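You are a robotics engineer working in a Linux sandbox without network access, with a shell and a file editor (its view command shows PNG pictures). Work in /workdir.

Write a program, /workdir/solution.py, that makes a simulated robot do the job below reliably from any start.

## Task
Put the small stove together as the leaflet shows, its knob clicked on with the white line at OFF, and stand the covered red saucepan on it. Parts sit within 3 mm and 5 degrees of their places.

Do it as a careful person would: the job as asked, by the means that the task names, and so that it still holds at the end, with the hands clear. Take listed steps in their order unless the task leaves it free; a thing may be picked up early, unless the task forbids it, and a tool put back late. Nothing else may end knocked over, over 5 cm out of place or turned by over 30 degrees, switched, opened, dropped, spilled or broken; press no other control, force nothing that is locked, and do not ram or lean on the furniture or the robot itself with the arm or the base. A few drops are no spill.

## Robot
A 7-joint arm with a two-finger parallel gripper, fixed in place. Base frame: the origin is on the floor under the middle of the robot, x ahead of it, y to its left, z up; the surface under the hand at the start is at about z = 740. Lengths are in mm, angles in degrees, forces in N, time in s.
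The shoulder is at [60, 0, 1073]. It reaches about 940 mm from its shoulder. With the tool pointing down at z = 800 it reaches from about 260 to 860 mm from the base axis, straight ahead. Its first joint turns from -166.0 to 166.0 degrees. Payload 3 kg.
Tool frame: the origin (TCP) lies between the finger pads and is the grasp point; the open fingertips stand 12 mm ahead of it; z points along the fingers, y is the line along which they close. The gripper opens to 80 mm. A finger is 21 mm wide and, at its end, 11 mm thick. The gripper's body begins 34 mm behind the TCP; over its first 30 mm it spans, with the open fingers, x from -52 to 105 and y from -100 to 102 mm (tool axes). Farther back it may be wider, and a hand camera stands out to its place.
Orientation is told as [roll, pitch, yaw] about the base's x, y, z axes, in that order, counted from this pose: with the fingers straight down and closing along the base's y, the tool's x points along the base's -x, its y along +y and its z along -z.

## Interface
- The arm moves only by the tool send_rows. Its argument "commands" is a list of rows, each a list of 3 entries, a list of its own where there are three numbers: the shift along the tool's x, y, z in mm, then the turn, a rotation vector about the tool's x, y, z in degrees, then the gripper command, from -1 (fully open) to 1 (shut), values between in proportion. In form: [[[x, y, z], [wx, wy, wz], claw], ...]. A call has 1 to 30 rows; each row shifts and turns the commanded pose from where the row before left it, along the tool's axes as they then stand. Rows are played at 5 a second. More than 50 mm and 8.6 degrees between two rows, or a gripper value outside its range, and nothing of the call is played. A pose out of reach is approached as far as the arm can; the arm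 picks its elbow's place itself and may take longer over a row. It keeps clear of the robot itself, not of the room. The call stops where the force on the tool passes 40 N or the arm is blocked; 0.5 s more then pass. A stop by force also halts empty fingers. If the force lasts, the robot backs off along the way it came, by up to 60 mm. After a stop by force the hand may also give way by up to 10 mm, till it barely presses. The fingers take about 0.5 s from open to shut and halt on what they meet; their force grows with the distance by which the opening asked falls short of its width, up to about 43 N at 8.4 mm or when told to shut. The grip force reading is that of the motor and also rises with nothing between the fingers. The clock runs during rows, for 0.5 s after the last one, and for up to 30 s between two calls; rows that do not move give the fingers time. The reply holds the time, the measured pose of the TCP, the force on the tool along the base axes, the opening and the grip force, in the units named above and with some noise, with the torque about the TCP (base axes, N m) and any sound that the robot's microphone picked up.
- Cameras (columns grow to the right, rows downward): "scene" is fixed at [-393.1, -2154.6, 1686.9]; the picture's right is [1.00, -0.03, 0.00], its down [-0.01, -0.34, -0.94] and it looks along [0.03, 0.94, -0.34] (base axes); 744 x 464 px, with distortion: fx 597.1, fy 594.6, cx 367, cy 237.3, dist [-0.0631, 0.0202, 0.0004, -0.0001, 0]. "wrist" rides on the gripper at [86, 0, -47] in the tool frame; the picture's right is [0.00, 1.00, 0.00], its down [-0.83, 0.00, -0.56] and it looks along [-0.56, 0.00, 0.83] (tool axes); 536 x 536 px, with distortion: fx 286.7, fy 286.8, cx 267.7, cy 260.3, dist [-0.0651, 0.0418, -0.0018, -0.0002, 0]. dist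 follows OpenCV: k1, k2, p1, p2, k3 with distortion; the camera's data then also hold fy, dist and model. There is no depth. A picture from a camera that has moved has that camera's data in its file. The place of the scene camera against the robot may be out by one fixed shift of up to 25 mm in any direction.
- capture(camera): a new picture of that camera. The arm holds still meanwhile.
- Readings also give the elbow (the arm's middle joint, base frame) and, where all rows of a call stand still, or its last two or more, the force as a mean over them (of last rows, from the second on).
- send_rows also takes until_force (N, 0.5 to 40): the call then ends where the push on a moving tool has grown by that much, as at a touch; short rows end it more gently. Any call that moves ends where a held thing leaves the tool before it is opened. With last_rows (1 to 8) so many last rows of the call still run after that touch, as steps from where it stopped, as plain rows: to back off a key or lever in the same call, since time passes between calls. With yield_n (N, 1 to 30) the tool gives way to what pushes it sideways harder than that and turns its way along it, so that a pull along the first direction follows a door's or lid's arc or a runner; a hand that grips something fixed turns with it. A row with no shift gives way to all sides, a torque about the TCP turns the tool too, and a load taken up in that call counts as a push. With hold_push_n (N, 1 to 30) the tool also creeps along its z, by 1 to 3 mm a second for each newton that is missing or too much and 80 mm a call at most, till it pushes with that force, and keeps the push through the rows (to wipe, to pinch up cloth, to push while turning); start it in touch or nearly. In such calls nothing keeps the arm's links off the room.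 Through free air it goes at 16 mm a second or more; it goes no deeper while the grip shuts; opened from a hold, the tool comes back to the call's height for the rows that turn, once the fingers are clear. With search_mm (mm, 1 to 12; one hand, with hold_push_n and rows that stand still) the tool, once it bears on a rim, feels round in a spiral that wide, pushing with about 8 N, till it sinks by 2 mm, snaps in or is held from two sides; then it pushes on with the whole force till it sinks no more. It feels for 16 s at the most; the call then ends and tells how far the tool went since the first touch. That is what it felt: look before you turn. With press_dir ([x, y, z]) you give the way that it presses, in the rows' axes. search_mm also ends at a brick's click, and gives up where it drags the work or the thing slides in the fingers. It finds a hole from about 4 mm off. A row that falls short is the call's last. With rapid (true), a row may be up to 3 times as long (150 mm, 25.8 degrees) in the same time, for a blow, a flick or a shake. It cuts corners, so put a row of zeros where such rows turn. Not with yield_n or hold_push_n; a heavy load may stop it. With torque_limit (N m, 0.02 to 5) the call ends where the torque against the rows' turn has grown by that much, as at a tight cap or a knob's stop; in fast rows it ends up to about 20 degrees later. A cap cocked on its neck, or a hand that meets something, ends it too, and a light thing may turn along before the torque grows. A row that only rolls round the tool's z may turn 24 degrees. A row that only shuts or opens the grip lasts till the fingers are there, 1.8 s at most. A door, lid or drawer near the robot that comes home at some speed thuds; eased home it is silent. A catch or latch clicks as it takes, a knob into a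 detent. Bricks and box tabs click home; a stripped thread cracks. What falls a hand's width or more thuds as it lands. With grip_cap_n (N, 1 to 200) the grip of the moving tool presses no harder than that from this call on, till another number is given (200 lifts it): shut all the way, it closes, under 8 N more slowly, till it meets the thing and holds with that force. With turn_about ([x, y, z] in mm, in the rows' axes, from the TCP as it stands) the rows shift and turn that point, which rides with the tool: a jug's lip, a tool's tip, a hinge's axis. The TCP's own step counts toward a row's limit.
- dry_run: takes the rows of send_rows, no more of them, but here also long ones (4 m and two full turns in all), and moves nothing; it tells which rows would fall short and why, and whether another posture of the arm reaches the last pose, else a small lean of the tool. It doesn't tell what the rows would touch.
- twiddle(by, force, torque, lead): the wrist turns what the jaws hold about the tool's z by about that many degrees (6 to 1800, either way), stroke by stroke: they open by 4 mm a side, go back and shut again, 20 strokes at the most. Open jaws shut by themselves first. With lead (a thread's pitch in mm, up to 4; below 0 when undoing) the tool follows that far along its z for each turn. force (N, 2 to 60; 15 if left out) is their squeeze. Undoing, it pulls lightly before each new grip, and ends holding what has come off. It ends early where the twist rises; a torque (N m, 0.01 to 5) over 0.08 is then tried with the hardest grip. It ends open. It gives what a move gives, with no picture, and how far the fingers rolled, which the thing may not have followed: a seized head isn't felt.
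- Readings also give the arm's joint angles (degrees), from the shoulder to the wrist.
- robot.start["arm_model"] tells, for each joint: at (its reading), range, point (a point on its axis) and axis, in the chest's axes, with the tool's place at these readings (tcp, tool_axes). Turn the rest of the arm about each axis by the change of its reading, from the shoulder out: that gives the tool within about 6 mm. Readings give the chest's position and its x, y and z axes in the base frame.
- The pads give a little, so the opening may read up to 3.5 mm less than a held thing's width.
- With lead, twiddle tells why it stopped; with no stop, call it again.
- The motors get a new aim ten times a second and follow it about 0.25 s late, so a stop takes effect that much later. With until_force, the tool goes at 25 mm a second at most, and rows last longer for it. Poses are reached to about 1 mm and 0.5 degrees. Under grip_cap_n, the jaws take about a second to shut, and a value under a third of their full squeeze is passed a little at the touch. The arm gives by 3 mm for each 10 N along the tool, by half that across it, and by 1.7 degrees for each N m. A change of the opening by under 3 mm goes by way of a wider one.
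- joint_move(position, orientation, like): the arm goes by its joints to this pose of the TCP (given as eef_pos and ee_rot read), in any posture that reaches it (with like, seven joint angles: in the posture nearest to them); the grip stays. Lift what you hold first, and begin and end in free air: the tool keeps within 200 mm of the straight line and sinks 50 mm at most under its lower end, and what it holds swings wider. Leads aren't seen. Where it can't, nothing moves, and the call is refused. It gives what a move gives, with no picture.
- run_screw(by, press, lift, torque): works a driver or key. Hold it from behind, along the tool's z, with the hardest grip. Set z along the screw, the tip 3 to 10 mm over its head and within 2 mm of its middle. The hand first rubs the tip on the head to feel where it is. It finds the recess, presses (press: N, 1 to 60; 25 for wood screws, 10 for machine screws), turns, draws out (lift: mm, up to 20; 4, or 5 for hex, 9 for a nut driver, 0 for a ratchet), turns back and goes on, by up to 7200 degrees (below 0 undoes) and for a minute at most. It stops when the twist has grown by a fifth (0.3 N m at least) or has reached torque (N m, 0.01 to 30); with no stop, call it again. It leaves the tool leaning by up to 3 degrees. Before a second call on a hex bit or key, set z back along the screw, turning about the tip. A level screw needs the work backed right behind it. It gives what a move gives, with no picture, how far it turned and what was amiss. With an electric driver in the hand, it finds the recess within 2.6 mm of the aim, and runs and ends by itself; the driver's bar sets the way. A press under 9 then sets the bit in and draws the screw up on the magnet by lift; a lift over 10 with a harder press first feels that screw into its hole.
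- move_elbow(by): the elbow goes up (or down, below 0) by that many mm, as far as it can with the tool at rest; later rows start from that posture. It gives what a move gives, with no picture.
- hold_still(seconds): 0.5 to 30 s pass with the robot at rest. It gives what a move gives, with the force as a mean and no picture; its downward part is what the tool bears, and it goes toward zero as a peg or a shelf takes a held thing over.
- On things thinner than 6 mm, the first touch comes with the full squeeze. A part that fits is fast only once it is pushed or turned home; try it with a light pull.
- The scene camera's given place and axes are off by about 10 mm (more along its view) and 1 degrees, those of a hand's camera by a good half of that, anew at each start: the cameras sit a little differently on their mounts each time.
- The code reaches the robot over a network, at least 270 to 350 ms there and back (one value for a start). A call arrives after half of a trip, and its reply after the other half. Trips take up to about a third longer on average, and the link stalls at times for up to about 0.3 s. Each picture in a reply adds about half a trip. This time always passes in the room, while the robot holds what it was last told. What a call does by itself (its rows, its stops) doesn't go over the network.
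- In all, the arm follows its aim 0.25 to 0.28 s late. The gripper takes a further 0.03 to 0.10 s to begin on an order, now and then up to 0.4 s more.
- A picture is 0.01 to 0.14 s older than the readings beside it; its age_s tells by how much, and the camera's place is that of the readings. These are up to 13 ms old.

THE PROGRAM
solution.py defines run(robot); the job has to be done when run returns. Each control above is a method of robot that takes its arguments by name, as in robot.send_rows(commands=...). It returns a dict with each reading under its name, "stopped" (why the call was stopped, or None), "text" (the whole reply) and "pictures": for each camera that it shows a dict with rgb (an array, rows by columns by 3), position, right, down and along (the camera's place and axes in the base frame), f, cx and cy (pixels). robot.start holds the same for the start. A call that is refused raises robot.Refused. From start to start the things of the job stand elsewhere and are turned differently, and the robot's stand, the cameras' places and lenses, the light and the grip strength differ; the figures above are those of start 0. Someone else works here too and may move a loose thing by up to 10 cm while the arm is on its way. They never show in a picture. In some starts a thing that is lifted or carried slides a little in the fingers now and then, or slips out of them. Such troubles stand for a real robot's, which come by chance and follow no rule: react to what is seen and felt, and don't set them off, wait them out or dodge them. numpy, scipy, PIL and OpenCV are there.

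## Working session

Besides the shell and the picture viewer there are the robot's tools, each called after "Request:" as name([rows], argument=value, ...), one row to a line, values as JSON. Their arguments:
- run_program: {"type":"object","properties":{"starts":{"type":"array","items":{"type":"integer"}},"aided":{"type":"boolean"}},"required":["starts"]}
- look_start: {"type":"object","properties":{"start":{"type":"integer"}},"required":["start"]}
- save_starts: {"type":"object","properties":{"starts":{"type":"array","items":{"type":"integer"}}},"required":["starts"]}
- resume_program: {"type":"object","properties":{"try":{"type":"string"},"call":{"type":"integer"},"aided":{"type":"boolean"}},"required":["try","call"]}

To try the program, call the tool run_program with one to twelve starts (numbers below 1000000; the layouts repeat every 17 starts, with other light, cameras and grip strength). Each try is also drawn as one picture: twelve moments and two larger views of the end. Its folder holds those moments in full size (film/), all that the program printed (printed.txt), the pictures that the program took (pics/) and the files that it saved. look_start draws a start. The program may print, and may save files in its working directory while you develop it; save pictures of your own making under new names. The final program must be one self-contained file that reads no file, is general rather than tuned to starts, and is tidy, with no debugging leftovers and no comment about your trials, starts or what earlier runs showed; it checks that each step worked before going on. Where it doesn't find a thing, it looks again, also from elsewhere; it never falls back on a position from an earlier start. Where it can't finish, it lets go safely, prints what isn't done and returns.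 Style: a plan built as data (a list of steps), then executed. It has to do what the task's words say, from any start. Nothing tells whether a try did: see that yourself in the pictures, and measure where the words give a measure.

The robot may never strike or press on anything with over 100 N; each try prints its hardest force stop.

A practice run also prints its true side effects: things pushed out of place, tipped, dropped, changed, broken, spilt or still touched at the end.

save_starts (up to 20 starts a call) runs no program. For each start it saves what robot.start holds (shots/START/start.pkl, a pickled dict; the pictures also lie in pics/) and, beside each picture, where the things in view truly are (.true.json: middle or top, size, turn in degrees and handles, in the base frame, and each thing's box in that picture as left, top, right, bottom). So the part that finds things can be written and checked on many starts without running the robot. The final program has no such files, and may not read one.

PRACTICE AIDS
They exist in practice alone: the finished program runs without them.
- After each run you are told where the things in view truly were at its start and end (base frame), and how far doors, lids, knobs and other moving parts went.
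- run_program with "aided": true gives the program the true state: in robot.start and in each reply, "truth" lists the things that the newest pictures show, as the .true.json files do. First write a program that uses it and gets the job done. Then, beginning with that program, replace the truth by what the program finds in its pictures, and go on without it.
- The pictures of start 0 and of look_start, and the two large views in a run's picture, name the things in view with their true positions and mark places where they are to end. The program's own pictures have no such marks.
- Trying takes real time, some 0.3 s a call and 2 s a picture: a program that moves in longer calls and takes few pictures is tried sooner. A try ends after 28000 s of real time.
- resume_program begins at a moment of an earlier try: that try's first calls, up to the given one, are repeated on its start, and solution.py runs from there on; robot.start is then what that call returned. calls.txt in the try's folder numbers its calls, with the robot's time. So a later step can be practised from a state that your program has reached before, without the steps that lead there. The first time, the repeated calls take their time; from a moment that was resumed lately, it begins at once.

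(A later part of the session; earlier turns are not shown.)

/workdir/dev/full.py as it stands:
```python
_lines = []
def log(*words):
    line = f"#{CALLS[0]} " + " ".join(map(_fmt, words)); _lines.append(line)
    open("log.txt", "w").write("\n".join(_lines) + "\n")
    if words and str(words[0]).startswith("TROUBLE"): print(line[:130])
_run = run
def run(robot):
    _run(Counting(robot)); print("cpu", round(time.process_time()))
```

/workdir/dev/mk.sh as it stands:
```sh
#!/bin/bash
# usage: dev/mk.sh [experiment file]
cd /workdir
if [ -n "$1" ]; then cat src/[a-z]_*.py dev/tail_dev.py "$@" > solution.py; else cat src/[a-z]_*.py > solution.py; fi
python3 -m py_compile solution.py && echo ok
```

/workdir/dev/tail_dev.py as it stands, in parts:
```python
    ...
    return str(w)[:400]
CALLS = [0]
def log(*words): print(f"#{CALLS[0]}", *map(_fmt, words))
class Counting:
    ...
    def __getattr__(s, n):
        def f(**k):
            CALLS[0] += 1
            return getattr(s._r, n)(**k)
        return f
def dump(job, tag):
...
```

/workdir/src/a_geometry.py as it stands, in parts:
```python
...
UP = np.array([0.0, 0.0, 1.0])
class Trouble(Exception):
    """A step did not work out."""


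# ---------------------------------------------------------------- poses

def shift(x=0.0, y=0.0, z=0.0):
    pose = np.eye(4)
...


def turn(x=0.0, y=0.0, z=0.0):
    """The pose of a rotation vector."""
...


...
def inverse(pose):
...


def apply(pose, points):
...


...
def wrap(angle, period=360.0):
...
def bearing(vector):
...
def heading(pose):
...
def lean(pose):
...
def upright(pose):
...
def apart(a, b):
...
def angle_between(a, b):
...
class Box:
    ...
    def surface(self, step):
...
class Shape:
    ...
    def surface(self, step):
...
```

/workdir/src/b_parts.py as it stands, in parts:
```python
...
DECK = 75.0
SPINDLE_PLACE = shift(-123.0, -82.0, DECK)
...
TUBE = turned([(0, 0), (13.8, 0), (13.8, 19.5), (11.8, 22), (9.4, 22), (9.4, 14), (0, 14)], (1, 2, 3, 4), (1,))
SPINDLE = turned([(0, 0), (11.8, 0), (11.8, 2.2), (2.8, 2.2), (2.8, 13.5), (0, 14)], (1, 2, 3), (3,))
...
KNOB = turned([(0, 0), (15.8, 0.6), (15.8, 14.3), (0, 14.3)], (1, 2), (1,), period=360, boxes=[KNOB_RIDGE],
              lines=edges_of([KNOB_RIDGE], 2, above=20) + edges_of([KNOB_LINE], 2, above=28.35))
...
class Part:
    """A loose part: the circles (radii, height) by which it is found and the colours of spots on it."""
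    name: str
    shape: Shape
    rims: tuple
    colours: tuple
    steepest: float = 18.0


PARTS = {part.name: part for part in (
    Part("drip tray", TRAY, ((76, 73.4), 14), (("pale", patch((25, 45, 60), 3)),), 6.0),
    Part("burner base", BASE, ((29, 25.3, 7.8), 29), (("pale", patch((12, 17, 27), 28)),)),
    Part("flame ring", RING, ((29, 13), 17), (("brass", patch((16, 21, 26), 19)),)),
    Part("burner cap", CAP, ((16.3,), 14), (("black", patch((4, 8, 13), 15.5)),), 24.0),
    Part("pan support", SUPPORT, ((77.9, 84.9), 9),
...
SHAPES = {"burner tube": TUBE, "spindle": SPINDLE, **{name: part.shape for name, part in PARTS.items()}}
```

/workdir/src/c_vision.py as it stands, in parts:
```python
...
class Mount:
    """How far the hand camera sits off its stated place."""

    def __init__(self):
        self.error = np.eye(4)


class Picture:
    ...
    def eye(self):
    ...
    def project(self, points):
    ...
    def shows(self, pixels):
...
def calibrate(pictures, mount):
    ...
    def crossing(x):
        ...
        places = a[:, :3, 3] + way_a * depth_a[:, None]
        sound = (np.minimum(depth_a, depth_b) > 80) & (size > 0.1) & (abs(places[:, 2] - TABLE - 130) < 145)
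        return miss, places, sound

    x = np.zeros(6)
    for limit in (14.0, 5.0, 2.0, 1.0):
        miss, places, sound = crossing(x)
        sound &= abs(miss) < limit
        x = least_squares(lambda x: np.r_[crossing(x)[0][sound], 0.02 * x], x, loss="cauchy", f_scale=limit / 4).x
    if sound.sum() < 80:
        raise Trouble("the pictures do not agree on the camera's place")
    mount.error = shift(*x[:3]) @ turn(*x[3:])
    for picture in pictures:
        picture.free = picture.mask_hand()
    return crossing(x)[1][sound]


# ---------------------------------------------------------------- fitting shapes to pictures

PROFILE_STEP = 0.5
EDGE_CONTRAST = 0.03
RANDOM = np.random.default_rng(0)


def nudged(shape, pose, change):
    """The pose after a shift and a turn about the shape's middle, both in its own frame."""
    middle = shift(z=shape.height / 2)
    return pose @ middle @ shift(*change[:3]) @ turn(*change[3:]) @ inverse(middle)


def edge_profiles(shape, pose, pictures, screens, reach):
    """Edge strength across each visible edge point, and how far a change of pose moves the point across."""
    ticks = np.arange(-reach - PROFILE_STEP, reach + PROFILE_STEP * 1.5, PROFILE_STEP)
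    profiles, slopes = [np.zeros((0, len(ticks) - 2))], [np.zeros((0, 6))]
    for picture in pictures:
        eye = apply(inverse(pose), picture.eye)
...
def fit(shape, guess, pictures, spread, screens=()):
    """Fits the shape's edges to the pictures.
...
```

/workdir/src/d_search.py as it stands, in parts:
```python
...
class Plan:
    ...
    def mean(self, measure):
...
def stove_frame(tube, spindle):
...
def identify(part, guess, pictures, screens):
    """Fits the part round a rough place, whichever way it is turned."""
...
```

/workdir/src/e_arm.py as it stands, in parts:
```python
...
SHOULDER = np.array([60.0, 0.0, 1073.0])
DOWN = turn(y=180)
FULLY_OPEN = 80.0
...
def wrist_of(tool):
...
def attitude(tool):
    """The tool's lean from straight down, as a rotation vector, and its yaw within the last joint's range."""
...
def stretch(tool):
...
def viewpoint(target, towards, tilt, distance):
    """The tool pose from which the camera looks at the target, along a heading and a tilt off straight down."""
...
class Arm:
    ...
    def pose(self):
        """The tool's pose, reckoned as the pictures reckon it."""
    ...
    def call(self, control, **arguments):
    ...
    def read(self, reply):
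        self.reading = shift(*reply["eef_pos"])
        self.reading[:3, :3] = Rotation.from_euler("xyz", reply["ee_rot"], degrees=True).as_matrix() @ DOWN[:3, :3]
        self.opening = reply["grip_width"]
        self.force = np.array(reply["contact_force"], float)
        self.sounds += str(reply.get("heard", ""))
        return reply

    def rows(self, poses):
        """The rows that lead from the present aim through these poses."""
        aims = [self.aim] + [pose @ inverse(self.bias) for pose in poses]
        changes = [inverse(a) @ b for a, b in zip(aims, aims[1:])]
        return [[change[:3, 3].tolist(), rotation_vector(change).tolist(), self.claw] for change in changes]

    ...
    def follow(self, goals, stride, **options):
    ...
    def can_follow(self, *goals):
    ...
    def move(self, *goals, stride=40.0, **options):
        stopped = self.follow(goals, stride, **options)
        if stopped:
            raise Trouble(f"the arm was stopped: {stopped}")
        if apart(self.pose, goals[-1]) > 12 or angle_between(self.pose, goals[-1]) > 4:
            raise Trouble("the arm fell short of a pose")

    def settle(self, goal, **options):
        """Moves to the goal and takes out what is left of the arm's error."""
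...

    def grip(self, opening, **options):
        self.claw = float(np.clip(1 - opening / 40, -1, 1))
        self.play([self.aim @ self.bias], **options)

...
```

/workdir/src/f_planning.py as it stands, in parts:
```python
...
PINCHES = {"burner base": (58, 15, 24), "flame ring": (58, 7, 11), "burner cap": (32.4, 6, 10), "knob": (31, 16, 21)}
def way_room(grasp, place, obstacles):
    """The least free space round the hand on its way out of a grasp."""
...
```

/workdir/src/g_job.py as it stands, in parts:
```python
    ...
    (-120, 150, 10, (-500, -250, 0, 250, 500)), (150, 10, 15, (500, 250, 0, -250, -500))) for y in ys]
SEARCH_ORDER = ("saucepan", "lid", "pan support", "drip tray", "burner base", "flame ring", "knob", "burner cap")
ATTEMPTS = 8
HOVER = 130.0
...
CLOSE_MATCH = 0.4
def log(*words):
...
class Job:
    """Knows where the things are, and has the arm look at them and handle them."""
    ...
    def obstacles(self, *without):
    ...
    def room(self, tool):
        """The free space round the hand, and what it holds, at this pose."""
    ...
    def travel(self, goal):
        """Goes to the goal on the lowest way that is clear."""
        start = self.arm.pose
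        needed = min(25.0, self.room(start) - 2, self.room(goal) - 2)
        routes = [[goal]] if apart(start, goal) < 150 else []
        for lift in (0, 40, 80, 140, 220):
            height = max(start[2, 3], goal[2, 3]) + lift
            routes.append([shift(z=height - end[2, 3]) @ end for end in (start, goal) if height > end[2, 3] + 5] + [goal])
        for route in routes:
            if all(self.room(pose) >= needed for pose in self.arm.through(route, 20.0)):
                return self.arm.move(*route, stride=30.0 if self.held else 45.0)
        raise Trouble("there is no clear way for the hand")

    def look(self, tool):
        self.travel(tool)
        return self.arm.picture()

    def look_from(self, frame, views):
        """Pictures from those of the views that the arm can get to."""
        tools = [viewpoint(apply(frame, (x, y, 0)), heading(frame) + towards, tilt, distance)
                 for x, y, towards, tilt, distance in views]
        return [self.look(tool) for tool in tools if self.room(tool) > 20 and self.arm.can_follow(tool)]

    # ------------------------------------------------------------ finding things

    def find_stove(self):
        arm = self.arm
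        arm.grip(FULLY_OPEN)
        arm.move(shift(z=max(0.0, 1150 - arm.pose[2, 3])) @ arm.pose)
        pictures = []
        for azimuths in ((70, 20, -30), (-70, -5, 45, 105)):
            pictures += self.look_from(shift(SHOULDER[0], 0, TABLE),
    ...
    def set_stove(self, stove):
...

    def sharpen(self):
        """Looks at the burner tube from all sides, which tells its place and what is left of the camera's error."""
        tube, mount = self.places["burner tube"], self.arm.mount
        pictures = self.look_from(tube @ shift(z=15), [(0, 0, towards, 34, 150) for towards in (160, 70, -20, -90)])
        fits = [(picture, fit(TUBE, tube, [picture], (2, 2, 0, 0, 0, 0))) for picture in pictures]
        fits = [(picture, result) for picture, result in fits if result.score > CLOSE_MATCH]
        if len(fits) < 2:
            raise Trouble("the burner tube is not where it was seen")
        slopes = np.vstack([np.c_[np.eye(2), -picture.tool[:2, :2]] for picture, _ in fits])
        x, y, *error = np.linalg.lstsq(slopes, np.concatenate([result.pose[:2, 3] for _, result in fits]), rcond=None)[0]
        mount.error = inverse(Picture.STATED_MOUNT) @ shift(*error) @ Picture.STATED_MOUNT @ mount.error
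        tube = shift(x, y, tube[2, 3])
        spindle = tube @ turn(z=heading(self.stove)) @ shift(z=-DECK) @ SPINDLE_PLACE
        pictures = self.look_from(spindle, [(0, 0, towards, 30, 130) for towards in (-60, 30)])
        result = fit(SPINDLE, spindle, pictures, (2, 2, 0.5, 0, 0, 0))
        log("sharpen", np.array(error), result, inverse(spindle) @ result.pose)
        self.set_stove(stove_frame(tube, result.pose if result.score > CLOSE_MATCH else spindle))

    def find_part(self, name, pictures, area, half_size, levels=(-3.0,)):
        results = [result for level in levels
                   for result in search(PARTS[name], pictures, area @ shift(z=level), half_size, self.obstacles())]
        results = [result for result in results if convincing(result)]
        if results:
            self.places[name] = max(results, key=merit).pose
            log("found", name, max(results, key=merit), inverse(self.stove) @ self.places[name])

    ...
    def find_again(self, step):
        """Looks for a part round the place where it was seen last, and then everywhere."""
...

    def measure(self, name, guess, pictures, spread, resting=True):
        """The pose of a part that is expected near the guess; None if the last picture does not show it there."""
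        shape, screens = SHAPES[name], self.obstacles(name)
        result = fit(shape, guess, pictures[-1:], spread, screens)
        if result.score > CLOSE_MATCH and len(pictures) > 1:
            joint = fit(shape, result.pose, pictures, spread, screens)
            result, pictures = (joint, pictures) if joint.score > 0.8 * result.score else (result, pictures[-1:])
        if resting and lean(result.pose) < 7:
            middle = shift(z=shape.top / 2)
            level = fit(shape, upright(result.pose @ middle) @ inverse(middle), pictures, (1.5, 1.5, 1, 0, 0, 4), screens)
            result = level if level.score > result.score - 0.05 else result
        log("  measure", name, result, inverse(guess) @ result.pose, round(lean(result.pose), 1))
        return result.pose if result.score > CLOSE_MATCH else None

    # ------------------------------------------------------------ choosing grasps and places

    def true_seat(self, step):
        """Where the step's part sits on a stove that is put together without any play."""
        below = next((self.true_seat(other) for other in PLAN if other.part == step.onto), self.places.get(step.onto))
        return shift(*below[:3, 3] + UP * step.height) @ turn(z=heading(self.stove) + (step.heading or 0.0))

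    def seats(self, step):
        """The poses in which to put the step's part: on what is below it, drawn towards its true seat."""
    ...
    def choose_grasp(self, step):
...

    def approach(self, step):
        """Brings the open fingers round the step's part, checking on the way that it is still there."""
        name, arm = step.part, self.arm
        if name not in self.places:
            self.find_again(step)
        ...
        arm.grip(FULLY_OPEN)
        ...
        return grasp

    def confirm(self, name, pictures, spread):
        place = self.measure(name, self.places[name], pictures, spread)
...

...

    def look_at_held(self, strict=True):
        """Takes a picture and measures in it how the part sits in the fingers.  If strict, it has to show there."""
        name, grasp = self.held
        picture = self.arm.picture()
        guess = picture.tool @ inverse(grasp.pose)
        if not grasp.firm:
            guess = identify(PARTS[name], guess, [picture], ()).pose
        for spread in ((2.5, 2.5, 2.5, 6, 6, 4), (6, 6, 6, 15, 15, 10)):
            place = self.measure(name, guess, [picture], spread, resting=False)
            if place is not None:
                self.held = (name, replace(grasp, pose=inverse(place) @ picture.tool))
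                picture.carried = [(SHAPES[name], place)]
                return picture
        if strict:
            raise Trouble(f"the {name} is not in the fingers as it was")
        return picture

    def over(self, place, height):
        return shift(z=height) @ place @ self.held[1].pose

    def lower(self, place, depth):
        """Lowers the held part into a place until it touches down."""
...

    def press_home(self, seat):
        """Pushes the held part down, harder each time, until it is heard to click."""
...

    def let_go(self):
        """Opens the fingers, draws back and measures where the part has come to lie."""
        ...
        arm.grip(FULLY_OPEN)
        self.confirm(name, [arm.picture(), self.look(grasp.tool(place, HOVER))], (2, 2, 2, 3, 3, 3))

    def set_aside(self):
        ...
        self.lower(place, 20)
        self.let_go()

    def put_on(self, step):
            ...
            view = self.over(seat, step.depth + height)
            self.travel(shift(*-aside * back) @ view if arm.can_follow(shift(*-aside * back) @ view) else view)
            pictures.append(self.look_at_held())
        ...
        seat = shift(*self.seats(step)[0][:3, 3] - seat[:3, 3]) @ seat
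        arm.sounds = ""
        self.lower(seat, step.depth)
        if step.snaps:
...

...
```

```bash
cd /workdir; cat > dev/ed.py <<'E'
def sub(path, pairs):
    path='/workdir/src/'+path; s=open(path).read()
    for a,b in pairs:
        assert s.count(a)==1,(path,a,s.count(a))
        s=s.replace(a,b)
    open(path,'w').write(s)
def between(path,a,b,new):
    path='/workdir/src/'+path; s=open(path).read(); i=s.index(a); j=s.index(b,i) if b else len(s)
    open(path,'w').write(s[:i]+new+s[j:])
E
python3 - <<'E'
exec(open('/workdir/dev/ed.py').read())
sub('c_vision.py',[('''    """How far the hand camera sits off its stated place."""

    def __init__(self):
        self.error = np.eye(4)
''','''    """How far the hand camera sits off its stated place, and how firmly that is known in each direction."""

    def __init__(self):
        self.error = np.eye(4)
        self.firmness = np.zeros((6, 6))
'''),
('''        x = least_squares(lambda x: np.r_[crossing(x)[0][sound], 0.02 * x], x, loss="cauchy", f_scale=limit / 4).x
''','''        solution = least_squares(lambda x: np.r_[crossing(x)[0][sound], 0.02 * x], x, loss="cauchy", f_scale=limit / 4)
        x = solution.x
'''),
('''    mount.error = shift(*x[:3]) @ turn(*x[3:])
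    for picture''','''    mount.error, mount.firmness = shift(*x[:3]) @ turn(*x[3:]), np.linalg.qr(solution.jac, mode="r")
    for picture'''),
('''    return crossing(x)[1][sound]
''','''    return crossing(x)[1][sound]


def recalibrate(sightings, mount):
    """Refines the mounting error from (picture, place) sightings of one landmark, whose height is known.

    Returns the landmark's place.
    """
    pixels = [picture.project(place) for picture, place in sightings]
    error, rough = mount.error, np.mean([place for _, place in sightings], axis=0)

    def misses(x):
        mount.error = error @ shift(*x[:3]) @ turn(*x[3:6])
        seen = [picture.project(rough + x[6:]) - pixel for (picture, _), pixel in zip(sightings, pixels)]
        return np.r_[np.ravel(seen), 0.25 * mount.firmness @ x[:6], 0.8 * x[8]]

    x = least_squares(misses, np.zeros(9), loss="soft_l1", f_scale=0.6).x
    log("recal", x, misses(x))
    misses(x)
    return rough + x[6:]
''')])
between('g_job.py','    def sharpen','    def find_part','''    def sharpen(self):
        """Looks at the burner tube from all sides, which tells its place and what is left of the camera's error."""
        tube, top = self.places["burner tube"], UP * TUBE.height
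        tools = [tube @ turn(z=yaw) @ shift(ahead, 0, TUBE.height + height) @ DOWN for yaw, ahead, height in TUBE_VIEWS]
        fits = [(picture, fit(TUBE, tube, [picture], (2, 2, 1, 0, 0, 0))) for picture in self.look_with(tools)]
        sightings = [(picture, apply(result.pose, top)) for picture, result in fits if result.score > CLOSE_MATCH]
        if len(sightings) < 3:
            raise Trouble("the burner tube is not where it was seen")
        tube = shift(*recalibrate(sightings, self.arm.mount, apply(tube, top)) - top)
        spindle = tube @ turn(z=heading(self.stove)) @ shift(z=-DECK) @ SPINDLE_PLACE
        pictures = self.look_from(spindle, [(0, 0, towards, 30, 130) for towards in (-60, 30)])
        result = fit(SPINDLE, spindle, pictures, (2, 2, 0.5, 0, 0, 0))
        log("sharpen", result, inverse(spindle) @ result.pose)
        self.set_stove(stove_frame(tube, result.pose if result.score > CLOSE_MATCH else spindle))
        log("stove", self.stove)

''')
sub('c_vision.py',[('''def recalibrate(sightings, mount):
    """Refines the mounting error from (picture, place) sightings of one landmark, whose height is known.
''','''def recalibrate(sightings, mount, rough):
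    """Refines the mounting error from (picture, place) sightings of one landmark, whose height is known.
'''),('''    error, rough = mount.error, np.mean([place for _, place in sightings], axis=0)
''','''    error = mount.error
''')])
between('g_job.py','    def look_from','    # ------------------------------------------------------------ finding','''    def look_with(self, tools):
        """Pictures from those of the tool poses that the arm can get to, or near to."""
        pictures = []
        for tool in tools:
            if self.room(tool) > 20 and self.arm.can_follow(tool):
                with suppress(OutOfReach):
                    self.travel(tool)
                pictures.append(self.arm.picture())
        return pictures

    def look_from(self, frame, views):
        return self.look_with([viewpoint(apply(frame, (x, y, 0)), heading(frame) + towards, tilt, distance)
                               for x, y, towards, tilt, distance in views])

''')
sub('a_geometry.py',[('''    """A step did not work out."""
''','''    """A step did not work out."""


class OutOfReach(Trouble):
    """The hand did not get to a pose, though nothing stopped it."""
''')])
sub('e_arm.py',[('raise Trouble("the arm fell short of a pose")','raise OutOfReach("the arm fell short of a pose")')])
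sub('g_job.py',[('raise Trouble("there is no clear way for the hand")','raise OutOfReach("there is no clear way for the hand")'),
('''SEARCH_ORDER =''','''# Views of the burner tube with the tool straight down, as (heading, way ahead, height).
TUBE_VIEWS = [(160, 0, 75), (115, 70, 60), (70, -20, 40), (25, 60, 150), (-20, 0, 75), (-60, -20, 40), (-90, 70, 60)]
SEARCH_ORDER ='''),
('ATTEMPTS = 8','ATTEMPTS = 12')])
sub('b_parts.py',[('''    """A loose part: the circles (radii, height) by which it is found and the colours of spots on it."""''',
'''    """A loose part: the circles (radii, height) by which it is found, the colours of spots on it, how steeply it may
    lie, and the share of its edges that a close picture has to bear out."""'''),
('''    steepest: float = 18.0
''','''    steepest: float = 18.0
    least_score: float = 0.4
'''),('15.5)),), 24.0),','15.5)),), 24.0, 0.56),')])
between('g_job.py','    def measure','    # ------------------------------------------------------------ choosing','''    def measure(self, name, guess, pictures, spread, resting=True):
        """The pose of a part that is expected near the guess; None if the last picture belies that."""
        shape, least, screens = SHAPES[name], PARTS[name].least_score, self.obstacles(name)
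        result = fit(shape, guess, pictures[-1:], spread, screens)
        if len(pictures) > 1 and (result.score > least or result.points < 30):
            joint = fit(shape, result.pose, pictures, spread, screens)
            result, pictures = (joint, pictures) if joint.score > 0.8 * result.score else (result, pictures[-1:])
        if resting and lean(result.pose) < 7:
            middle = shift(z=shape.top / 2)
            level = fit(shape, upright(result.pose @ middle) @ inverse(middle), pictures, (1.5, 1.5, 1, 0, 0, 4), screens)
            result = level if level.score > result.score - 0.05 else result
        log("  measure", name, len(pictures), result, inverse(guess) @ result.pose, round(lean(result.pose), 1))
        return result.pose if result.score > least else None

''')
between('g_job.py','    def approach','    def confirm','''    def has_room(self, name, grasp):
        place = self.places[name]
        return stretch(grasp.tool(place)) < 712 and way_room(grasp, place, self.obstacles(name)) > 2.5

    def hover(self, step):
        """Brings the hand over the step's part, choosing the grasp anew while closer looks speak against it.

        Returns the grasp and the pictures taken.
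        """
        name, pictures = step.part, []
        self.arm.grip(FULLY_OPEN)
        for _ in range(4):
            grasp, expected = self.choose_grasp(step), self.places[name]
            pictures.append(self.look(grasp.tool(expected, HOVER)))
            if SHAPES[name] is KNOB:
                self.places[name] = identify(PARTS[name], expected, pictures[-1:], self.obstacles(name)).pose
            place = self.confirm(name, pictures, (3, 3, 1.5, 4, 4, 6))
            if apart(place, expected) < 5 and angle_between(place, expected) < 8 and self.has_room(name, grasp):
                self.arm.move(grasp.tool(place, 55), stride=12.0)
                pictures.append(self.arm.picture())
                self.confirm(name, pictures, (2, 2, 1.5, 4, 4, 4))
                if self.has_room(name, grasp):
                    return grasp, pictures
        raise Trouble(f"the hand has no room at the {name}")

    def approach(self, step):
        """Brings the open fingers round the step's part, checking on the way that it is still there."""
        name, arm = step.part, self.arm
        if name not in self.places:
            self.find_again(step)
        grasp, pictures = self.hover(step)
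        place = self.places[name]
        arm.grip(grasp.opening)
        arm.move(grasp.tool(place, 25), stride=5.0, until_force=8)
        arm.settle(grasp.tool(place, 25))
        stopped = arm.follow([grasp.tool(place)], 2.5, until_force=5)
        log("  at grasp", stopped and stopped[:18], inverse(grasp.tool(place)) @ arm.pose)
        if not stopped:
            arm.settle(grasp.tool(place), until_force=5)
        if apart(arm.pose, grasp.tool(place)) > 3:
            self.failed_grasps.append(grasp.tool(place))
            raise Trouble(f"the hand met something on its way to the {name}")
        self.confirm(name, pictures + [arm.picture()], (1.5, 1.5, 1, 2, 2, 2))
        return grasp

''')
between('g_job.py','    def look_at_held','    def over(','''    def look_at_held(self, strict=True):
        """Takes a picture and sees in it whether the part has shifted in the fingers.  If strict, it has to show."""
        name, grasp = self.held
        picture = self.arm.picture()
        guess, spots = picture.tool @ inverse(grasp.pose), SHAPES[name].surface(8.0)
        for spread in ((2.5, 2.5, 2.5, 6, 6, 4), (6, 6, 6, 15, 15, 10)):
            place = self.measure(name, guess, [picture], spread, resting=False)
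            if place is not None:
                before, after = (picture.project(apply(pose, spots)) for pose in (guess, place))
                moved = np.linalg.norm(after - before, axis=1)[picture.shows(before)].mean()
                log("  moved", round(moved, 1))
                if moved > (3.0 if name in PINCHES else 1.0):
                    self.held = (name, replace(grasp, pose=inverse(place) @ picture.tool))
                picture.carried = [(SHAPES[name], place)]
                return picture
        if strict and grasp.firm:
            raise Trouble(f"the {name} is not in the fingers as it was")
        return picture

''')
between('g_job.py','    def press_home','    def let_go','''    def press_home(self, step, seat):
        """Pushes the held part on until it is heard to click, turning it a little if it does not go down."""
        arm = self.arm
        for twist in (0, 4, -4, 8, -8):
            arm.sounds, place = "", seat @ turn(z=twist)
            self.lower(place, step.depth)
            for _ in range(2):
                if not arm.heard_click() and (arm.pose - self.over(place, 0))[2, 3] < 5:
                    arm.follow([self.over(place, -8)], 0.7, until_force=10)
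                    log("  press", arm.sounds, arm.force, inverse(seat) @ arm.pose @ inverse(self.held[1].pose))
            if arm.heard_click():
                self.snapped.add(step.part)
                return
        raise Trouble(f"the {step.part} did not click on")

    def set_in(self, step, seat):
        self.lower(seat, step.depth)
        if not self.held[1].fits(self.arm.opening):
            raise Trouble(f"the {step.part} has left the fingers")
        if abs((self.arm.pose - self.over(seat, 0))[2, 3]) > 3.5:
            raise Trouble(f"the {step.part} did not go into its place")

''')
between('g_job.py','''        arm.sounds = ""
        self.lower(seat, step.depth)''','        self.let_go()\n        log("  seated"','''        (self.press_home if step.snaps else self.set_in)(step, seat)
''')
sub('g_job.py',[('''        self.confirm(name, [arm.picture(), self.look(grasp.tool(place, HOVER))], (2, 2, 2, 3, 3, 3))
''','''        pictures = [arm.picture(), self.look(grasp.tool(place, HOVER))]
        if not grasp.firm:
            self.places[name] = identify(PARTS[name], upright(place), pictures, self.obstacles(name)).pose
        self.confirm(name, pictures, (2, 2, 2, 3, 3, 3))
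''')])
sub('e_arm.py',[('''    def rows(self, poses):''','''    def heard_click(self):
        return "snap" in self.sounds or "click" in self.sounds

    def rows(self, poses):''')])
s=open('/workdir/dev/tail_dev.py').read()
s=s.replace('''            return getattr(s._r, n)(**k)
''','''            r = getattr(s._r, n)(**k)
            if n == "send_rows":
                extra = " | ".join(l for l in r["text"].split("\\n") if l.split(":")[0] not in ("time", "eef_pos", "ee_rot", "contact_force", "moment", "grip_width", "gripper_force", "joint angles", "elbow", "chest position", "chest axes"))
                ARM.append(f"#{CALLS[0]} {len(k['commands'])}r {r['eef_pos']} {r['ee_rot']} F{r['contact_force']} w{r['grip_width']} q{r['joint angles']} {extra[:300]}")
                open("arm.txt", "w").write("\\n".join(ARM) + "\\n")
            return r
''').replace("CALLS = [0]","CALLS = [0]; ARM = []")
open('/workdir/dev/tail_dev.py','w').write(s)
E
cat > dev/x3.py <<'E'
_recal = recalibrate
def recalibrate(sightings, mount, rough):
    pickle.dump(dict(err=mount.error, firm=mount.firmness, rough=rough, s=[(p.stated[:3,3], q) for p, q in sightings]), open("recal.pkl", "wb"))
    return _recal(sightings, mount, rough)
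def run(robot):
    job = Job(Counting(robot))
    global SEARCH_ORDER
    SEARCH_ORDER = ()
    job.find_stove(); job.sharpen()
E
dev/mk.sh dev/x3.py
```

```text
ok
```

Request:
run_program(starts=[7,10,14,16], aided=true)

```text
start 7: the program ran to its end; ended at 89 s after 60 calls; force stops 0; side effects: none; picture: runs/019_start7/film.png
truly, at the start (base frame, mm): small steel stove middle [592.0, -42.0, 794.0], turned -90.0 degrees; drip tray middle [506.0, 196.0, 753.0], turned 90.0 degrees; burner base middle [755.0, -468.0, 758.0], turned -60.0 degrees; brass flame ring middle [671.0, -441.0, 756.0], turned 6.0 degrees; small pan support middle [599.0, 403.0, 777.0], turned 78.0 degrees; red saucepan middle [525.0, -309.0, 787.0], turned -94.0 degrees; red saucepan lid middle [677.0, -254.0, 764.0], turned 90.0 degrees; stove knob middle [624.0, 239.0, 760.0], turned -164.0 degrees; white work board middle [587.0, -32.0, 743.0], turned -90.0 degrees
truly, at the end (base frame, mm): small steel stove middle [592.0, -42.0, 794.0], turned -90.0 degrees; drip tray middle [506.0, 196.0, 753.0], turned 90.0 degrees; burner base middle [755.0, -468.0, 758.0], turned -60.0 degrees; brass flame ring middle [671.0, -441.0, 756.0], turned 6.0 degrees; small pan support middle [599.0, 403.0, 777.0], turned 78.0 degrees; red saucepan middle [525.0, -309.0, 787.0], turned -94.0 degrees; red saucepan lid middle [677.0, -254.0, 764.0], turned 90.0 degrees; white work board middle [587.0, -32.0, 743.0], turned -90.0 degrees; leaflet middle [901.0, 12.0, 873.0], turned -86.0 degrees
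#33   dry 11 would fall short: row 11 (row 11: joint 1 at its end (1 is at the shoulder); short by 6.0 mm and 1.0 degrees; another posture of the arm reaches the last pose)
#54 recal [-0.7 -0.1 0.4 -0.0 0.1 -0.1 0.3 -0.2 0.0] [-0.3 0.2 -0.2 -0.2 0.3 -0.3 0.2 -0.2 0.1 0.2 0.3 0.0 -0.2 0.2 -0.0 0.1 -0.0 -0.0 0.2 0.3 0.0]
#60 sharpen [s0.79 c0.00 n203] (-0.1 -0.2 0.1|0.0 -0.0 -0.0)
#60 stove (615.8 -31.6 746.0|0.0 0.0 0.1)

start 10: the program ran to its end; ended at 93 s after 62 calls; force stops 0; side effects: none; picture: runs/019_start10/film.png
truly, at the start (base frame, mm): small steel stove middle [409.0, 421.0, 794.0], turned -45.0 degrees; drip tray middle [168.0, 511.0, 753.0], turned 45.0 degrees; burner base middle [741.0, 136.0, 755.0], turned 85.0 degrees; brass flame ring middle [824.0, 252.0, 754.0], turned -91.0 degrees; small pan support middle [223.0, 752.0, 778.0], turned -175.0 degrees; red saucepan middle [538.0, 172.0, 787.0], turned -45.0 degrees; red saucepan lid middle [619.0, 331.0, 764.0], turned 135.0 degrees; stove knob middle [496.0, 568.0, 760.0], turned 22.0 degrees; white work board middle [399.0, 424.0, 743.0], turned -45.0 degrees
truly, at the end (base frame, mm): small steel stove middle [409.0, 421.0, 794.0], turned -45.0 degrees; drip tray middle [168.0, 511.0, 753.0], turned 45.0 degrees; burner base middle [741.0, 136.0, 755.0], turned 85.0 degrees; brass flame ring middle [824.0, 252.0, 754.0], turned -91.0 degrees; small pan support middle [223.0, 752.0, 778.0], turned -175.0 degrees; red saucepan middle [538.0, 172.0, 787.0], turned -45.0 degrees; red saucepan lid middle [619.0, 331.0, 764.0], turned 135.0 degrees; white work board middle [399.0, 424.0, 743.0], turned -45.0 degrees; leaflet middle [642.0, 698.0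, 873.0], turned -45.0 degrees
#56 recal [-0.0 -0.4 0.4 -0.0 0.0 0.0 -0.2 0.2 -0.0] [-0.2 0.5 0.1 -0.3 -0.2 -0.3 0.2 0.2 0.2 0.3 0.2 -0.1 -0.2 0.0 -0.0 -0.1 0.0 0.1 0.0 -0.0 -0.0]
#62 sharpen [s0.79 c0.00 n202] (-0.1 -0.1 0.1|0.0 -0.0 -0.0)
#62 stove (420.2 445.9 746.0|0.0 0.0 44.9)

start 14: the program ran to its end; ended at 96 s after 62 calls; force stops 0; side effects: none; picture: runs/019_start14/film.png
truly, at the start (base frame, mm): small steel stove middle [537.0, 58.0, 794.0], turned -90.0 degrees; drip tray middle [452.0, 296.0, 753.0], turned 90.0 degrees; burner base middle [539.0, -401.0, 755.0], turned -71.0 degrees; brass flame ring middle [639.0, -378.0, 750.0], turned 170.0 degrees; burner cap middle [359.0, 436.0, 754.0], turned 151.0 degrees; small pan support middle [689.0, 376.0, 778.0], turned 179.0 degrees; red saucepan middle [452.0, -209.0, 787.0], turned -90.0 degrees; red saucepan lid middle [622.0, -154.0, 764.0], turned 90.0 degrees; stove knob middle [748.0, 74.0, 754.0], turned -21.0 degrees; white work board middle [532.0, 68.0, 743.0], turned -90.0 degrees
truly, at the end (base frame, mm): small steel stove middle [537.0, 58.0, 794.0], turned -90.0 degrees; drip tray middle [452.0, 296.0, 753.0], turned 90.0 degrees; burner base middle [539.0, -401.0, 755.0], turned -71.0 degrees; brass flame ring middle [639.0, -378.0, 750.0], turned 170.0 degrees; burner cap middle [359.0, 436.0, 754.0], turned 151.0 degrees; small pan support middle [689.0, 376.0, 778.0], turned 179.0 degrees; red saucepan middle [452.0, -209.0, 787.0], turned -90.0 degrees; red saucepan lid middle [622.0, -154.0, 764.0], turned 90.0 degrees; stove knob middle [748.0, 74.0, 754.0], turned -21.0 degrees; white work board middle [532.0, 68.0, 743.0], turned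 -90.0 degrees
#56 recal [-0.7 -0.0 -0.3 -0.0 0.1 -0.0 0.2 0.1 -0.1] [0.0 -0.2 0.5 -0.1 -0.4 0.2 -0.1 0.5 0.1 0.1 0.1 -0.1 -0.4 -0.1 0.1 -0.0 -0.2 0.1 -0.3 0.1 -0.1]
#62 sharpen [s0.76 c0.00 n216] (-0.1 -0.0 0.1|0.0 -0.0 -0.0)
#62 stove (561.3 68.6 746.0|0.0 0.0 -0.0)

start 16: the program ran to its end; ended at 97 s after 62 calls; force stops 0; side effects: none; picture: runs/019_start16/film.png
truly, at the start (base frame, mm): small steel stove middle [485.0, 416.0, 794.0], turned -45.0 degrees; drip tray middle [257.0, 525.0, 753.0], turned 135.0 degrees; burner base middle [748.0, 217.0, 761.0], turned -50.0 degrees; brass flame ring middle [816.0, 128.0, 750.0], turned 121.0 degrees; burner cap middle [138.0, 569.0, 754.0], turned 163.0 degrees; small pan support middle [305.0, 787.0, 777.0], turned 93.0 degrees; red saucepan middle [617.0, 108.0, 787.0], turned -45.0 degrees; red saucepan lid middle [694.0, 325.0, 764.0], turned 135.0 degrees; stove knob middle [625.0, 570.0, 754.0], turned -174.0 degrees; white work board middle [474.0, 419.0, 743.0], turned -45.0 degrees
truly, at the end (base frame, mm): small steel stove middle [485.0, 416.0, 794.0], turned -45.0 degrees; drip tray middle [257.0, 525.0, 753.0], turned 135.0 degrees; burner base middle [748.0, 217.0, 761.0], turned -50.0 degrees; brass flame ring middle [816.0, 128.0, 750.0], turned 121.0 degrees; burner cap middle [138.0, 569.0, 754.0], turned 163.0 degrees; small pan support middle [305.0, 787.0, 777.0], turned 93.0 degrees; red saucepan middle [617.0, 108.0, 787.0], turned -45.0 degrees; red saucepan lid middle [694.0, 325.0, 764.0], turned 135.0 degrees; stove knob middle [625.0, 570.0, 754.0], turned -174.0 degrees; white work board middle [474.0, 419.0, 743.0], turned -45.0 degrees
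#56 recal [-0.9 0.1 -0.2 0.0 0.1 -0.0 0.7 0.1 0.0] [-0.0 0.0 0.0 0.3 -0.2 -0.9 -0.0 -0.6 -0.0 0.4 0.2 0.3 -0.0 -0.2 0.1 0.3 -0.1 -0.0 -0.3 0.0 0.0]
#62 sharpen [s0.80 c0.00 n206] (0.1 -0.0 0.2|0.0 -0.0 -0.0)
#62 stove (495.6 439.8 746.0|0.0 0.0 44.8)
```

```bash
cd /workdir; cut -c1-260 runs/019_start7/arm.txt; cut -c1-230 runs/019_start14/arm.txt | awk '{print $1,$2,$(NF>0?14:1),$15,$16,$17,$18,$19,$20,$21,$22,$23,$24,$25,$26}' | head -40
```

```text
#1 1r [391.9, -114.9, 1029.1] [0.0, 0.0, 0.0] F[0.3, 0.8, 0.2] w80.1 q[-18.2, -32.6, -0.9, 156.8, -0.6, 55.8, -18.7] mean force: [-0.05, -0.17, 0.39] | joints allow a turn about the tool's z of: [190.0, -240.0]
#2 7r [392.5, -115.4, 1148.0] [0.0, 0.0, 0.1] F[-0.5, -0.2, 0.1] w80.1 q[-17.8, -37.8, -1.1, 142.6, -0.7, 75.2, -18.6] joints allow a turn about the tool's z of: [200.0, -250.0]
#4 17r [229.7, 466.7, 1149.2] [-0.4, 19.3, 69.7] F[0.4, -0.8, -0.6] w80.1 q[12.9, 2.4, 58.2, 102.8, -1.8, 95.2, 1.9] joints allow a turn about the tool's z of: [110.0, -270.0]
#7 13r [527.6, 168.8, 1152.5] [0.1, 19.4, 20.2] F[0.3, -0.3, 0.8] w80.1 q[-11.9, 1.7, 32.2, 102.1, -0.7, 95.9, 0.4] joints allow a turn about the tool's z of: [110.0, -210.0]
#10 13r [485.8, -248.4, 1149.9] [-0.1, 19.0, -30.0] F[-0.6, 0.2, 0.1] w80.1 q[-33.9, 0.4, 3.7, 103.8, -0.2, 94.8, -0.1] joints allow a turn about the tool's z of: [110.0, -200.0]
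#13 13r [622.4, -367.2, 1060.0] [-0.1, 22.1, -60.0] F[0.4, -0.2, 0.2] w80.1 q[-47.9, 41.7, 20.3, 58.8, -2.6, 100.8, 29.8] joints allow a turn about the tool's z of: [90.0, -250.0]
#16 13r [475.0, -336.5, 1030.1] [-0.1, 0.4, 0.2] F[0.7, 0.0, -0.6] w80.1 q[-62.6, 0.4, 23.7, 124.4, -0.6, 55.5, -38.8] joints allow a turn about the tool's z of: [150.0, -170.0]
#19 11r [478.6, -37.5, 1055.3] [0.1, 0.2, 0.0] F[0.2, -0.4, -0.1] w80.1 q[-46.4, -26.9, 38.8, 142.5, 19.0, 60.6, -20.5] joints allow a turn about the tool's z of: [170.0, -200.0]
#22 11r [477.3, 263.8, 1030.3] [0.1, 0.2, 0.0] F[-1.4, -0.2, 0.5] w80.1 q[-43.9, -22.6, 72.5, 131.2, 25.6, 58.8, 13.1] joints allow a turn about the tool's z of: [130.0, -230.0]
#25 13r [605.2, 294.1, 1060.2] [-0.1, 22.3, 69.8] F[0.4, 0.3, -0.3] w80.1 q[-105.6, -36.5, 123.8, 84.4, 12.7, 89.0, -51.6] joints allow a turn about the tool's z of: [190.0, -170.0]
#28 12r [707.4, -60.0, 1064.6] [0.2, 4.2, 110.2] F[0.0, 0.8, -0.2] w80.1 q[-139.1, -26.2, 126.4, 96.4, 18.7, 66.5, -126.9] joints allow a turn about the tool's z of: [270.0, -90.0]
#31 13r [740.5, -35.2, 1090.4] [0.1, 22.3, -179.7] F[-0.1, 0.3, 0.9] w80.1 q[-140.9, -16.8, 134.4, 106.7, 20.2, 40.3, -196.2] joints allow a turn about the tool's z of: [340.0, -20.0]
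#35 14r [616.4, -33.3, 917.4] [0.0, 0.1, 160.0] F[-0.5, -0.2, 0.6] w80.1 q[-137.1, -20.1, 133.0, 124.6, 21.5, 43.3, -178.3] joints allow a turn about the tool's z of: [320.0, -40.0]
#38 10r [585.9, 32.0, 903.3] [0.0, -0.1, 114.9] F[0.0, 0.2, 0.3] w80.1 q[-119.4, -20.6, 123.3, 130.8, 26.8, 40.8, -130.2] joints allow a turn about the tool's z of: [270.0, -90.0]
#41 9r [609.4, -50.1, 883.2] [0.1, 0.2, 70.2] F[0.0, -0.3, -0.9] w80.1 q[-127.1, -32.3, 121.3, 124.5, 39.9, 45.1, -102.3] joints allow a turn about the tool's z of: [230.0, -120.0]
#44 10r [668.8, -6.9, 993.7] [-0.3, 0.0, 24.9] F[0.0, -0.5, 0.2] w80.1 q[-118.8, -36.7, 108.6, 108.7, 38.9, 63.8, -50.4] joints allow a turn about the tool's z of: [180.0, -170.0]
#47 10r [615.6, -33.8, 918.7] [0.1, -0.2, -20.0] F[0.0, -0.5, 0.2] w80.1 q[-113.6, -43.3, 105.2, 121.8, 51.8, 57.4, -17.4] joints allow a turn about the tool's z of: [140.0, -220.0]
#50 9r [605.0, -14.5, 883.0] [0.0, -0.2, -59.8] F[-0.8, 0.0, -0.3] w80.1 q[-110.6, -50.6, 105.5, 123.7, 60.9, 58.2, 19.5] joints allow a turn about the tool's z of: [100.0, -260.0]
#53 8r [615.7, -102.7, 903.3] [0.0, 0.2, -89.7] F[-0.4, 0.2, 0.2] w80.1 q[-120.7, -54.0, 102.7, 119.0, 61.6, 64.1, 40.8] joints allow a turn about the tool's z of: [80.0, -280.0]
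#56 8r [502.7, -128.2, 880.4] [0.2, 4.3, -59.7] F[-1.2, 0.0, 0.1] w80.1 q[-114.0, -43.9, 98.5, 138.0, 59.9, 57.1, 1.7] joints allow a turn about the tool's z of: [120.0, -240.0]
#59 16r [508.4, -105.1, 879.0] [0.1, 4.1, 30.0] F[0.6, 0.0, 0.5] w80.1 q[-113.2, -30.3, 104.1, 140.4, 41.3, 43.2, -71.3] joints allow a turn about the tool's z of: [210.0, -160.0]
#1 1r -9.1, 0.1, 134.5, 0.0, 54.7, 41.2] mean force: [-0.1, -0.14, -0.03] | joints
#2 6r -14.5, 0.9, 122.8, 0.2, 71.6, 41.1] joints allow a turn about the tool's
#4 13r 1.0, 14.9, 103.2, -0.4, 95.0, 0.2] joints allow a turn about the tool's
#7 13r 1.0, -9.1, 103.0, 0.2, 95.2, -0.4] joints allow a turn about the tool's
#10 13r 1.4, -36.8, 102.9, 0.8, 95.1, -0.5] joints allow a turn about the tool's
#13 8r 21.5, -40.1, 94.4, 21.7, 90.6, 18.3] joints allow a turn about the tool's
#16 13r -21.5, -37.3, 143.3, -15.7, 55.4, -20.8] joints allow a turn about the tool's
#19 11r -31.0, -8.9, 151.4, -5.3, 59.7, 14.7] joints allow a turn about the tool's
#22 11r -3.0, 13.3, 128.5, 0.9, 54.7, 44.7] joints allow a turn about the tool's
#25 13r 29.3, 15.2, 77.7, -16.4, 94.4, -22.8] joints allow a turn about the tool's
#28 13r 7.8, 5.8, 109.7, -5.7, 61.4, -102.2] joints allow a turn about the tool's
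#31 13r 3.5, 9.5, 118.6, -5.1, 35.9, -170.0] joints allow a turn about the tool's
#34 12r 19.1, -7.2, 94.5, -2.8, 58.8, -146.5] joints allow a turn about the tool's
#37 18r 6.7, 5.5, 135.7, -1.2, 37.7, -151.4] joints allow a turn about the tool's
#40 10r 6.1, 6.2, 139.3, -0.9, 34.6, -98.8] joints allow a turn about the tool's
#43 10r 9.5, -1.1, 138.3, 0.5, 31.9, -64.5] joints allow a turn about the tool's
#46 9r 7.6, -2.6, 121.1, 0.2, 51.2, -15.6] joints allow a turn about the tool's
#49 9r 6.4, -5.6, 136.0, 0.8, 37.5, 27.3] joints allow a turn about the tool's
#52 9r 9.9, -7.8, 137.7, 2.0, 32.6, 68.4] joints allow a turn about the tool's
#55 7r 7.8, -14.4, 137.0, 3.7, 35.4, 87.0] joints allow a turn about the tool's
#58 8r -4.3, -15.6, 156.7, 4.7, 29.7, 51.1] joints allow a turn about the tool's
#61 16r -3.1, -15.5, 155.0, -5.2, 31.8, -26.0] joints allow a turn about the tool's
```

```bash
cd /workdir; cat > dev/x4.py <<'E'
def run(robot):
    a = Arm(robot)
    def show(t, r): print(t, r["time"], r["eef_pos"], r["ee_rot"], r["joint angles"], r["elbow"], r["stopped"])
    def go(x, y, z, yaw, tilt=0):
        a.follow([shift(x, y, z) @ turn(z=yaw) @ turn(y=tilt) @ DOWN], 45); show("go", robot.hold_still(seconds=0.5))
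    def elbow():
        try: r = robot.move_elbow(by=150); a.read(r); a.aim = a.reading; show("elbow", r); print(r["text"].split("chest axes")[-1][60:300])
        except robot.Refused as e: print("refused", e)
    go(392, -115, 1150, 0); go(230, 467, 1150, 70, 19); elbow(); go(486, -248, 1150, -30, 19); go(622, -367, 1060, -60, 22); elbow()
    go(475, -336, 1030, 0); go(477, 264, 1030, 0); elbow(); go(475, -336, 1030, 0); go(477, 264, 1030, 0); go(605, 294, 1100, 70, 22)
    r = robot.hold_still(seconds=0.5); q = r["joint angles"]
    r = robot.joint_move(position=r["eef_pos"], orientation=r["ee_rot"], like=[bearing(wrist_of(a.pose)), 0, 0, q[3], 0, q[5], 0]); show("joint", r)
    a.read(r); a.aim = a.reading
    go(605, 294, 1050, 70, 22)
E
dev/mk.sh dev/x4.py
```

```text
ok
```

Request:
run_program(starts=[7], aided=true)

```text
start 7: the program ran to its end; ended at 55 s after 25 calls; force stops 0; side effects: none; picture: runs/020_start7/film.png
truly, at the start (base frame, mm): small steel stove middle [592.0, -42.0, 794.0], turned -90.0 degrees; drip tray middle [506.0, 196.0, 753.0], turned 90.0 degrees; burner base middle [755.0, -468.0, 758.0], turned -60.0 degrees; brass flame ring middle [671.0, -441.0, 756.0], turned 6.0 degrees; small pan support middle [599.0, 403.0, 777.0], turned 78.0 degrees; red saucepan middle [525.0, -309.0, 787.0], turned -94.0 degrees; red saucepan lid middle [677.0, -254.0, 764.0], turned 90.0 degrees; stove knob middle [624.0, 239.0, 760.0], turned -164.0 degrees; white work board middle [587.0, -32.0, 743.0], turned -90.0 degrees
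truly, at the end (base frame, mm): small steel stove middle [592.0, -42.0, 794.0], turned -90.0 degrees; drip tray middle [506.0, 196.0, 753.0], turned 90.0 degrees; burner base middle [755.0, -468.0, 758.0], turned -60.0 degrees; brass flame ring middle [671.0, -441.0, 756.0], turned 6.0 degrees; burner cap middle [414.0, 397.0, 751.0], turned 141.0 degrees; small pan support middle [599.0, 403.0, 777.0], turned 78.0 degrees; red saucepan middle [525.0, -309.0, 787.0], turned -94.0 degrees; red saucepan lid middle [677.0, -254.0, 764.0], turned 90.0 degrees; stove knob middle [624.0, 239.0, 760.0], turned -164.0 degrees; white work board middle [587.0, -32.0, 743.0], turned -90.0 degrees
go 3.3 [391.0, -114.1, 1149.6] [0.0, 0.0, 0.1] [-17.8, -38.2, -1.0, 142.6, -0.7, 75.6, -18.5] [-66.4, 39.6, 1371.1] None
go 8.9 [228.2, 466.8, 1149.3] [0.2, 19.2, 70.2] [12.8, 2.1, 58.2, 103.0, -1.3, 95.0, 1.2] [97.3, 80.8, 1386.3] None
elbow 10.0 [228.2, 466.8, 1149.3] [0.2, 19.2, 70.2] [12.8, 2.1, 58.2, 103.0, -1.3, 95.0, 1.2] [97.3, 80.8, 1386.3] None

go 16.2 [487.4, -248.9, 1149.8] [0.3, 18.9, -30.0] [-29.5, 0.6, -0.8, 103.5, 0.2, 94.7, -0.2] [135.3, -43.8, 1388.0] None
go 20.0 [624.0, -367.8, 1061.8] [0.1, 21.7, -59.7] [-33.4, 40.5, -4.4, 58.1, 11.3, 101.5, 22.8] [281.6, -151.7, 1259.7] None
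elbow 21.2 [624.0, -367.8, 1061.9] [0.1, 21.7, -59.7] [-33.4, 40.5, -4.4, 58.1, 11.3, 101.5, 22.8] [281.6, -151.7, 1259.7] None

go 25.8 [473.1, -333.0, 1029.1] [0.2, 0.1, -0.3] [-35.9, -0.2, -3.0, 125.2, 0.0, 55.2, -38.6] [124.0, -49.1, 1388.0] None
go 31.4 [479.3, 266.4, 1030.3] [0.3, 0.0, 0.0] [-10.8, -8.1, 42.4, 131.9, 7.1, 54.2, 27.1] [86.3, 51.1, 1394.4] None
elbow 32.6 [479.3, 266.4, 1030.3] [0.3, 0.0, 0.0] [-10.8, -8.1, 42.4, 131.9, 7.1, 54.2, 27.1] [86.3, 51.1, 1394.4] None

go 38.1 [471.5, -338.0, 1031.9] [0.1, 0.2, 0.1] [-35.5, 0.0, -3.9, 124.6, -0.1, 55.7, -39.4] [122.9, -51.1, 1390.4] None
go 43.7 [474.5, 265.8, 1030.3] [0.0, 0.2, 0.0] [-11.3, -9.0, 43.0, 132.5, 7.6, 54.6, 26.9] [79.4, 52.3, 1396.4] None
go 48.5 [606.0, 293.0, 1098.9] [-0.2, 22.0, 70.0] [0.8, 29.7, 43.0, 79.1, -29.9, 98.7, -26.0] [267.8, 56.1, 1319.2] None
joint 51.5 [606.5, 293.1, 1099.1] [0.0, 22.1, 70.2] [14.9, 25.5, 23.2, 79.4, -21.5, 96.0, -31.2] [252.3, 84.0, 1324.7] None
go 54.7 [604.4, 294.0, 1050.2] [0.0, 22.1, 70.1] [14.5, 26.2, 22.9, 85.4, -21.8, 89.6, -29.3] [255.1, 83.5, 1323.3] None
```

```bash
cd /workdir; python3 - <<'E'
exec(open('/workdir/dev/ed.py').read())
sub('e_arm.py',[('''        self.force = np.array(reply["contact_force"], float)
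''','''        self.force = np.array(reply["contact_force"], float)
        self.joints = reply["joint angles"]
'''),
('''    def grip(self, opening, **options):''','''    def contorted(self):
        """Whether the shoulder joints have wound up against each other, which costs reach and precision."""
        return abs(self.joints[2]) > 65

    def unwind(self):
        """Takes the posture with the elbow on top.  The tool comes back to its pose, but needs room meanwhile."""
        azimuth = bearing(wrist_of(self.reading))
        angles = Rotation.from_matrix((self.reading @ DOWN)[:3, :3]).as_euler("xyz", degrees=True)
        self.read(self.call("joint_move", position=self.reading[:3, 3].tolist(), orientation=angles.tolist(),
                            like=[float(azimuth), -5, 0, 115, 0, 70, float(azimuth - attitude(self.reading)[1])]))
        self.aim = self.reading
        log("  unwound", self.joints)

    def grip(self, opening, **options):''')])
between('g_job.py','    def look(self','    def look_from','''    def go_to(self, goal):
        """Travels to the goal, and there sees to it that the arm is in a good posture."""
        with suppress(OutOfReach):
            self.travel(goal)
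        if self.arm.contorted():
            with suppress(OutOfReach):
                self.travel(shift(SHOULDER[0], 0, 1120) @ turn(z=bearing(wrist_of(goal))) @ shift(x=450) @ DOWN)
            if self.arm.pose[2, 3] > 1100:
                self.arm.unwind()
        if apart(self.arm.pose, goal) > 12 or angle_between(self.arm.pose, goal) > 4:
            self.travel(goal)

    def look(self, tool):
        self.go_to(tool)
        return self.arm.picture()

    def look_with(self, tools):
        """Pictures from those of the tool poses that the arm can get to."""
        pictures = []
        for tool in tools:
            with suppress(OutOfReach):
                if self.room(tool) > 20 and self.arm.can_follow(tool):
                    pictures.append(self.look(tool))
        return pictures

''')
sub('g_job.py',[('''            self.travel(shift(*-aside * back) @ view if arm''','''            self.go_to(shift(*-aside * back) @ view if arm''')])
s=open('/workdir/dev/tail_dev.py').read()
s=s.replace('''            if n == "send_rows":
''','''            for t in r.get("truth") or []:
                if "centre" in t: TRUTH[t["name"]] = t
            if n == "send_rows":
''').replace("ARM = []","ARM = []; TRUTH = {}").replace('''"chest axes"))''','''"chest axes", "joints allow a turn about the tool's z of", "mean force"))''')
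open('/workdir/dev/tail_dev.py','w').write(s)
E
cat >> dev/full.py <<'E'
    if "small steel stove" in TRUTH:
        st = TRUTH["small steel stove"]; F = shift(*st["centre"][:2], 746) @ turn(z=st["yaw"] + 90) @ shift(24.5, 10, 0); o = []
        for n, back, x, y, z, yaw, per in (("drip tray",0,0,0,828,0,0),("burner base",0,0,0,840,0,0),("brass flame ring",0,0,0,859,0,0),("burner cap",0,0,0,871,0,0),("small pan support",0,0,0,853,0,90),("stove knob",0,-123,-82,837,0,360),("red saucepan",58,0,0,926,160,360),("red saucepan lid",0,0,0,967,0,0)):
            t = TRUTH.get(n)
            if t is None: o.append("?"); continue
            c = np.array(t["centre"]) - back * turn(z=t["yaw"])[:3, 0]
            o.append(f"{n.split()[-1]} {np.hypot(*(c - apply(F, (x, y, 0)))[:2]):.1f}/{c[2] - z:.0f}" + (f"/{wrap(t['yaw'] - st['yaw'] - yaw, per):.0f}d" if per else "") + (f" TILT{t['tilt']}" if t.get("tilt") else ""))
        print(" | ".join(o))
E
dev/mk.sh dev/full.py
```

```text
ok
```

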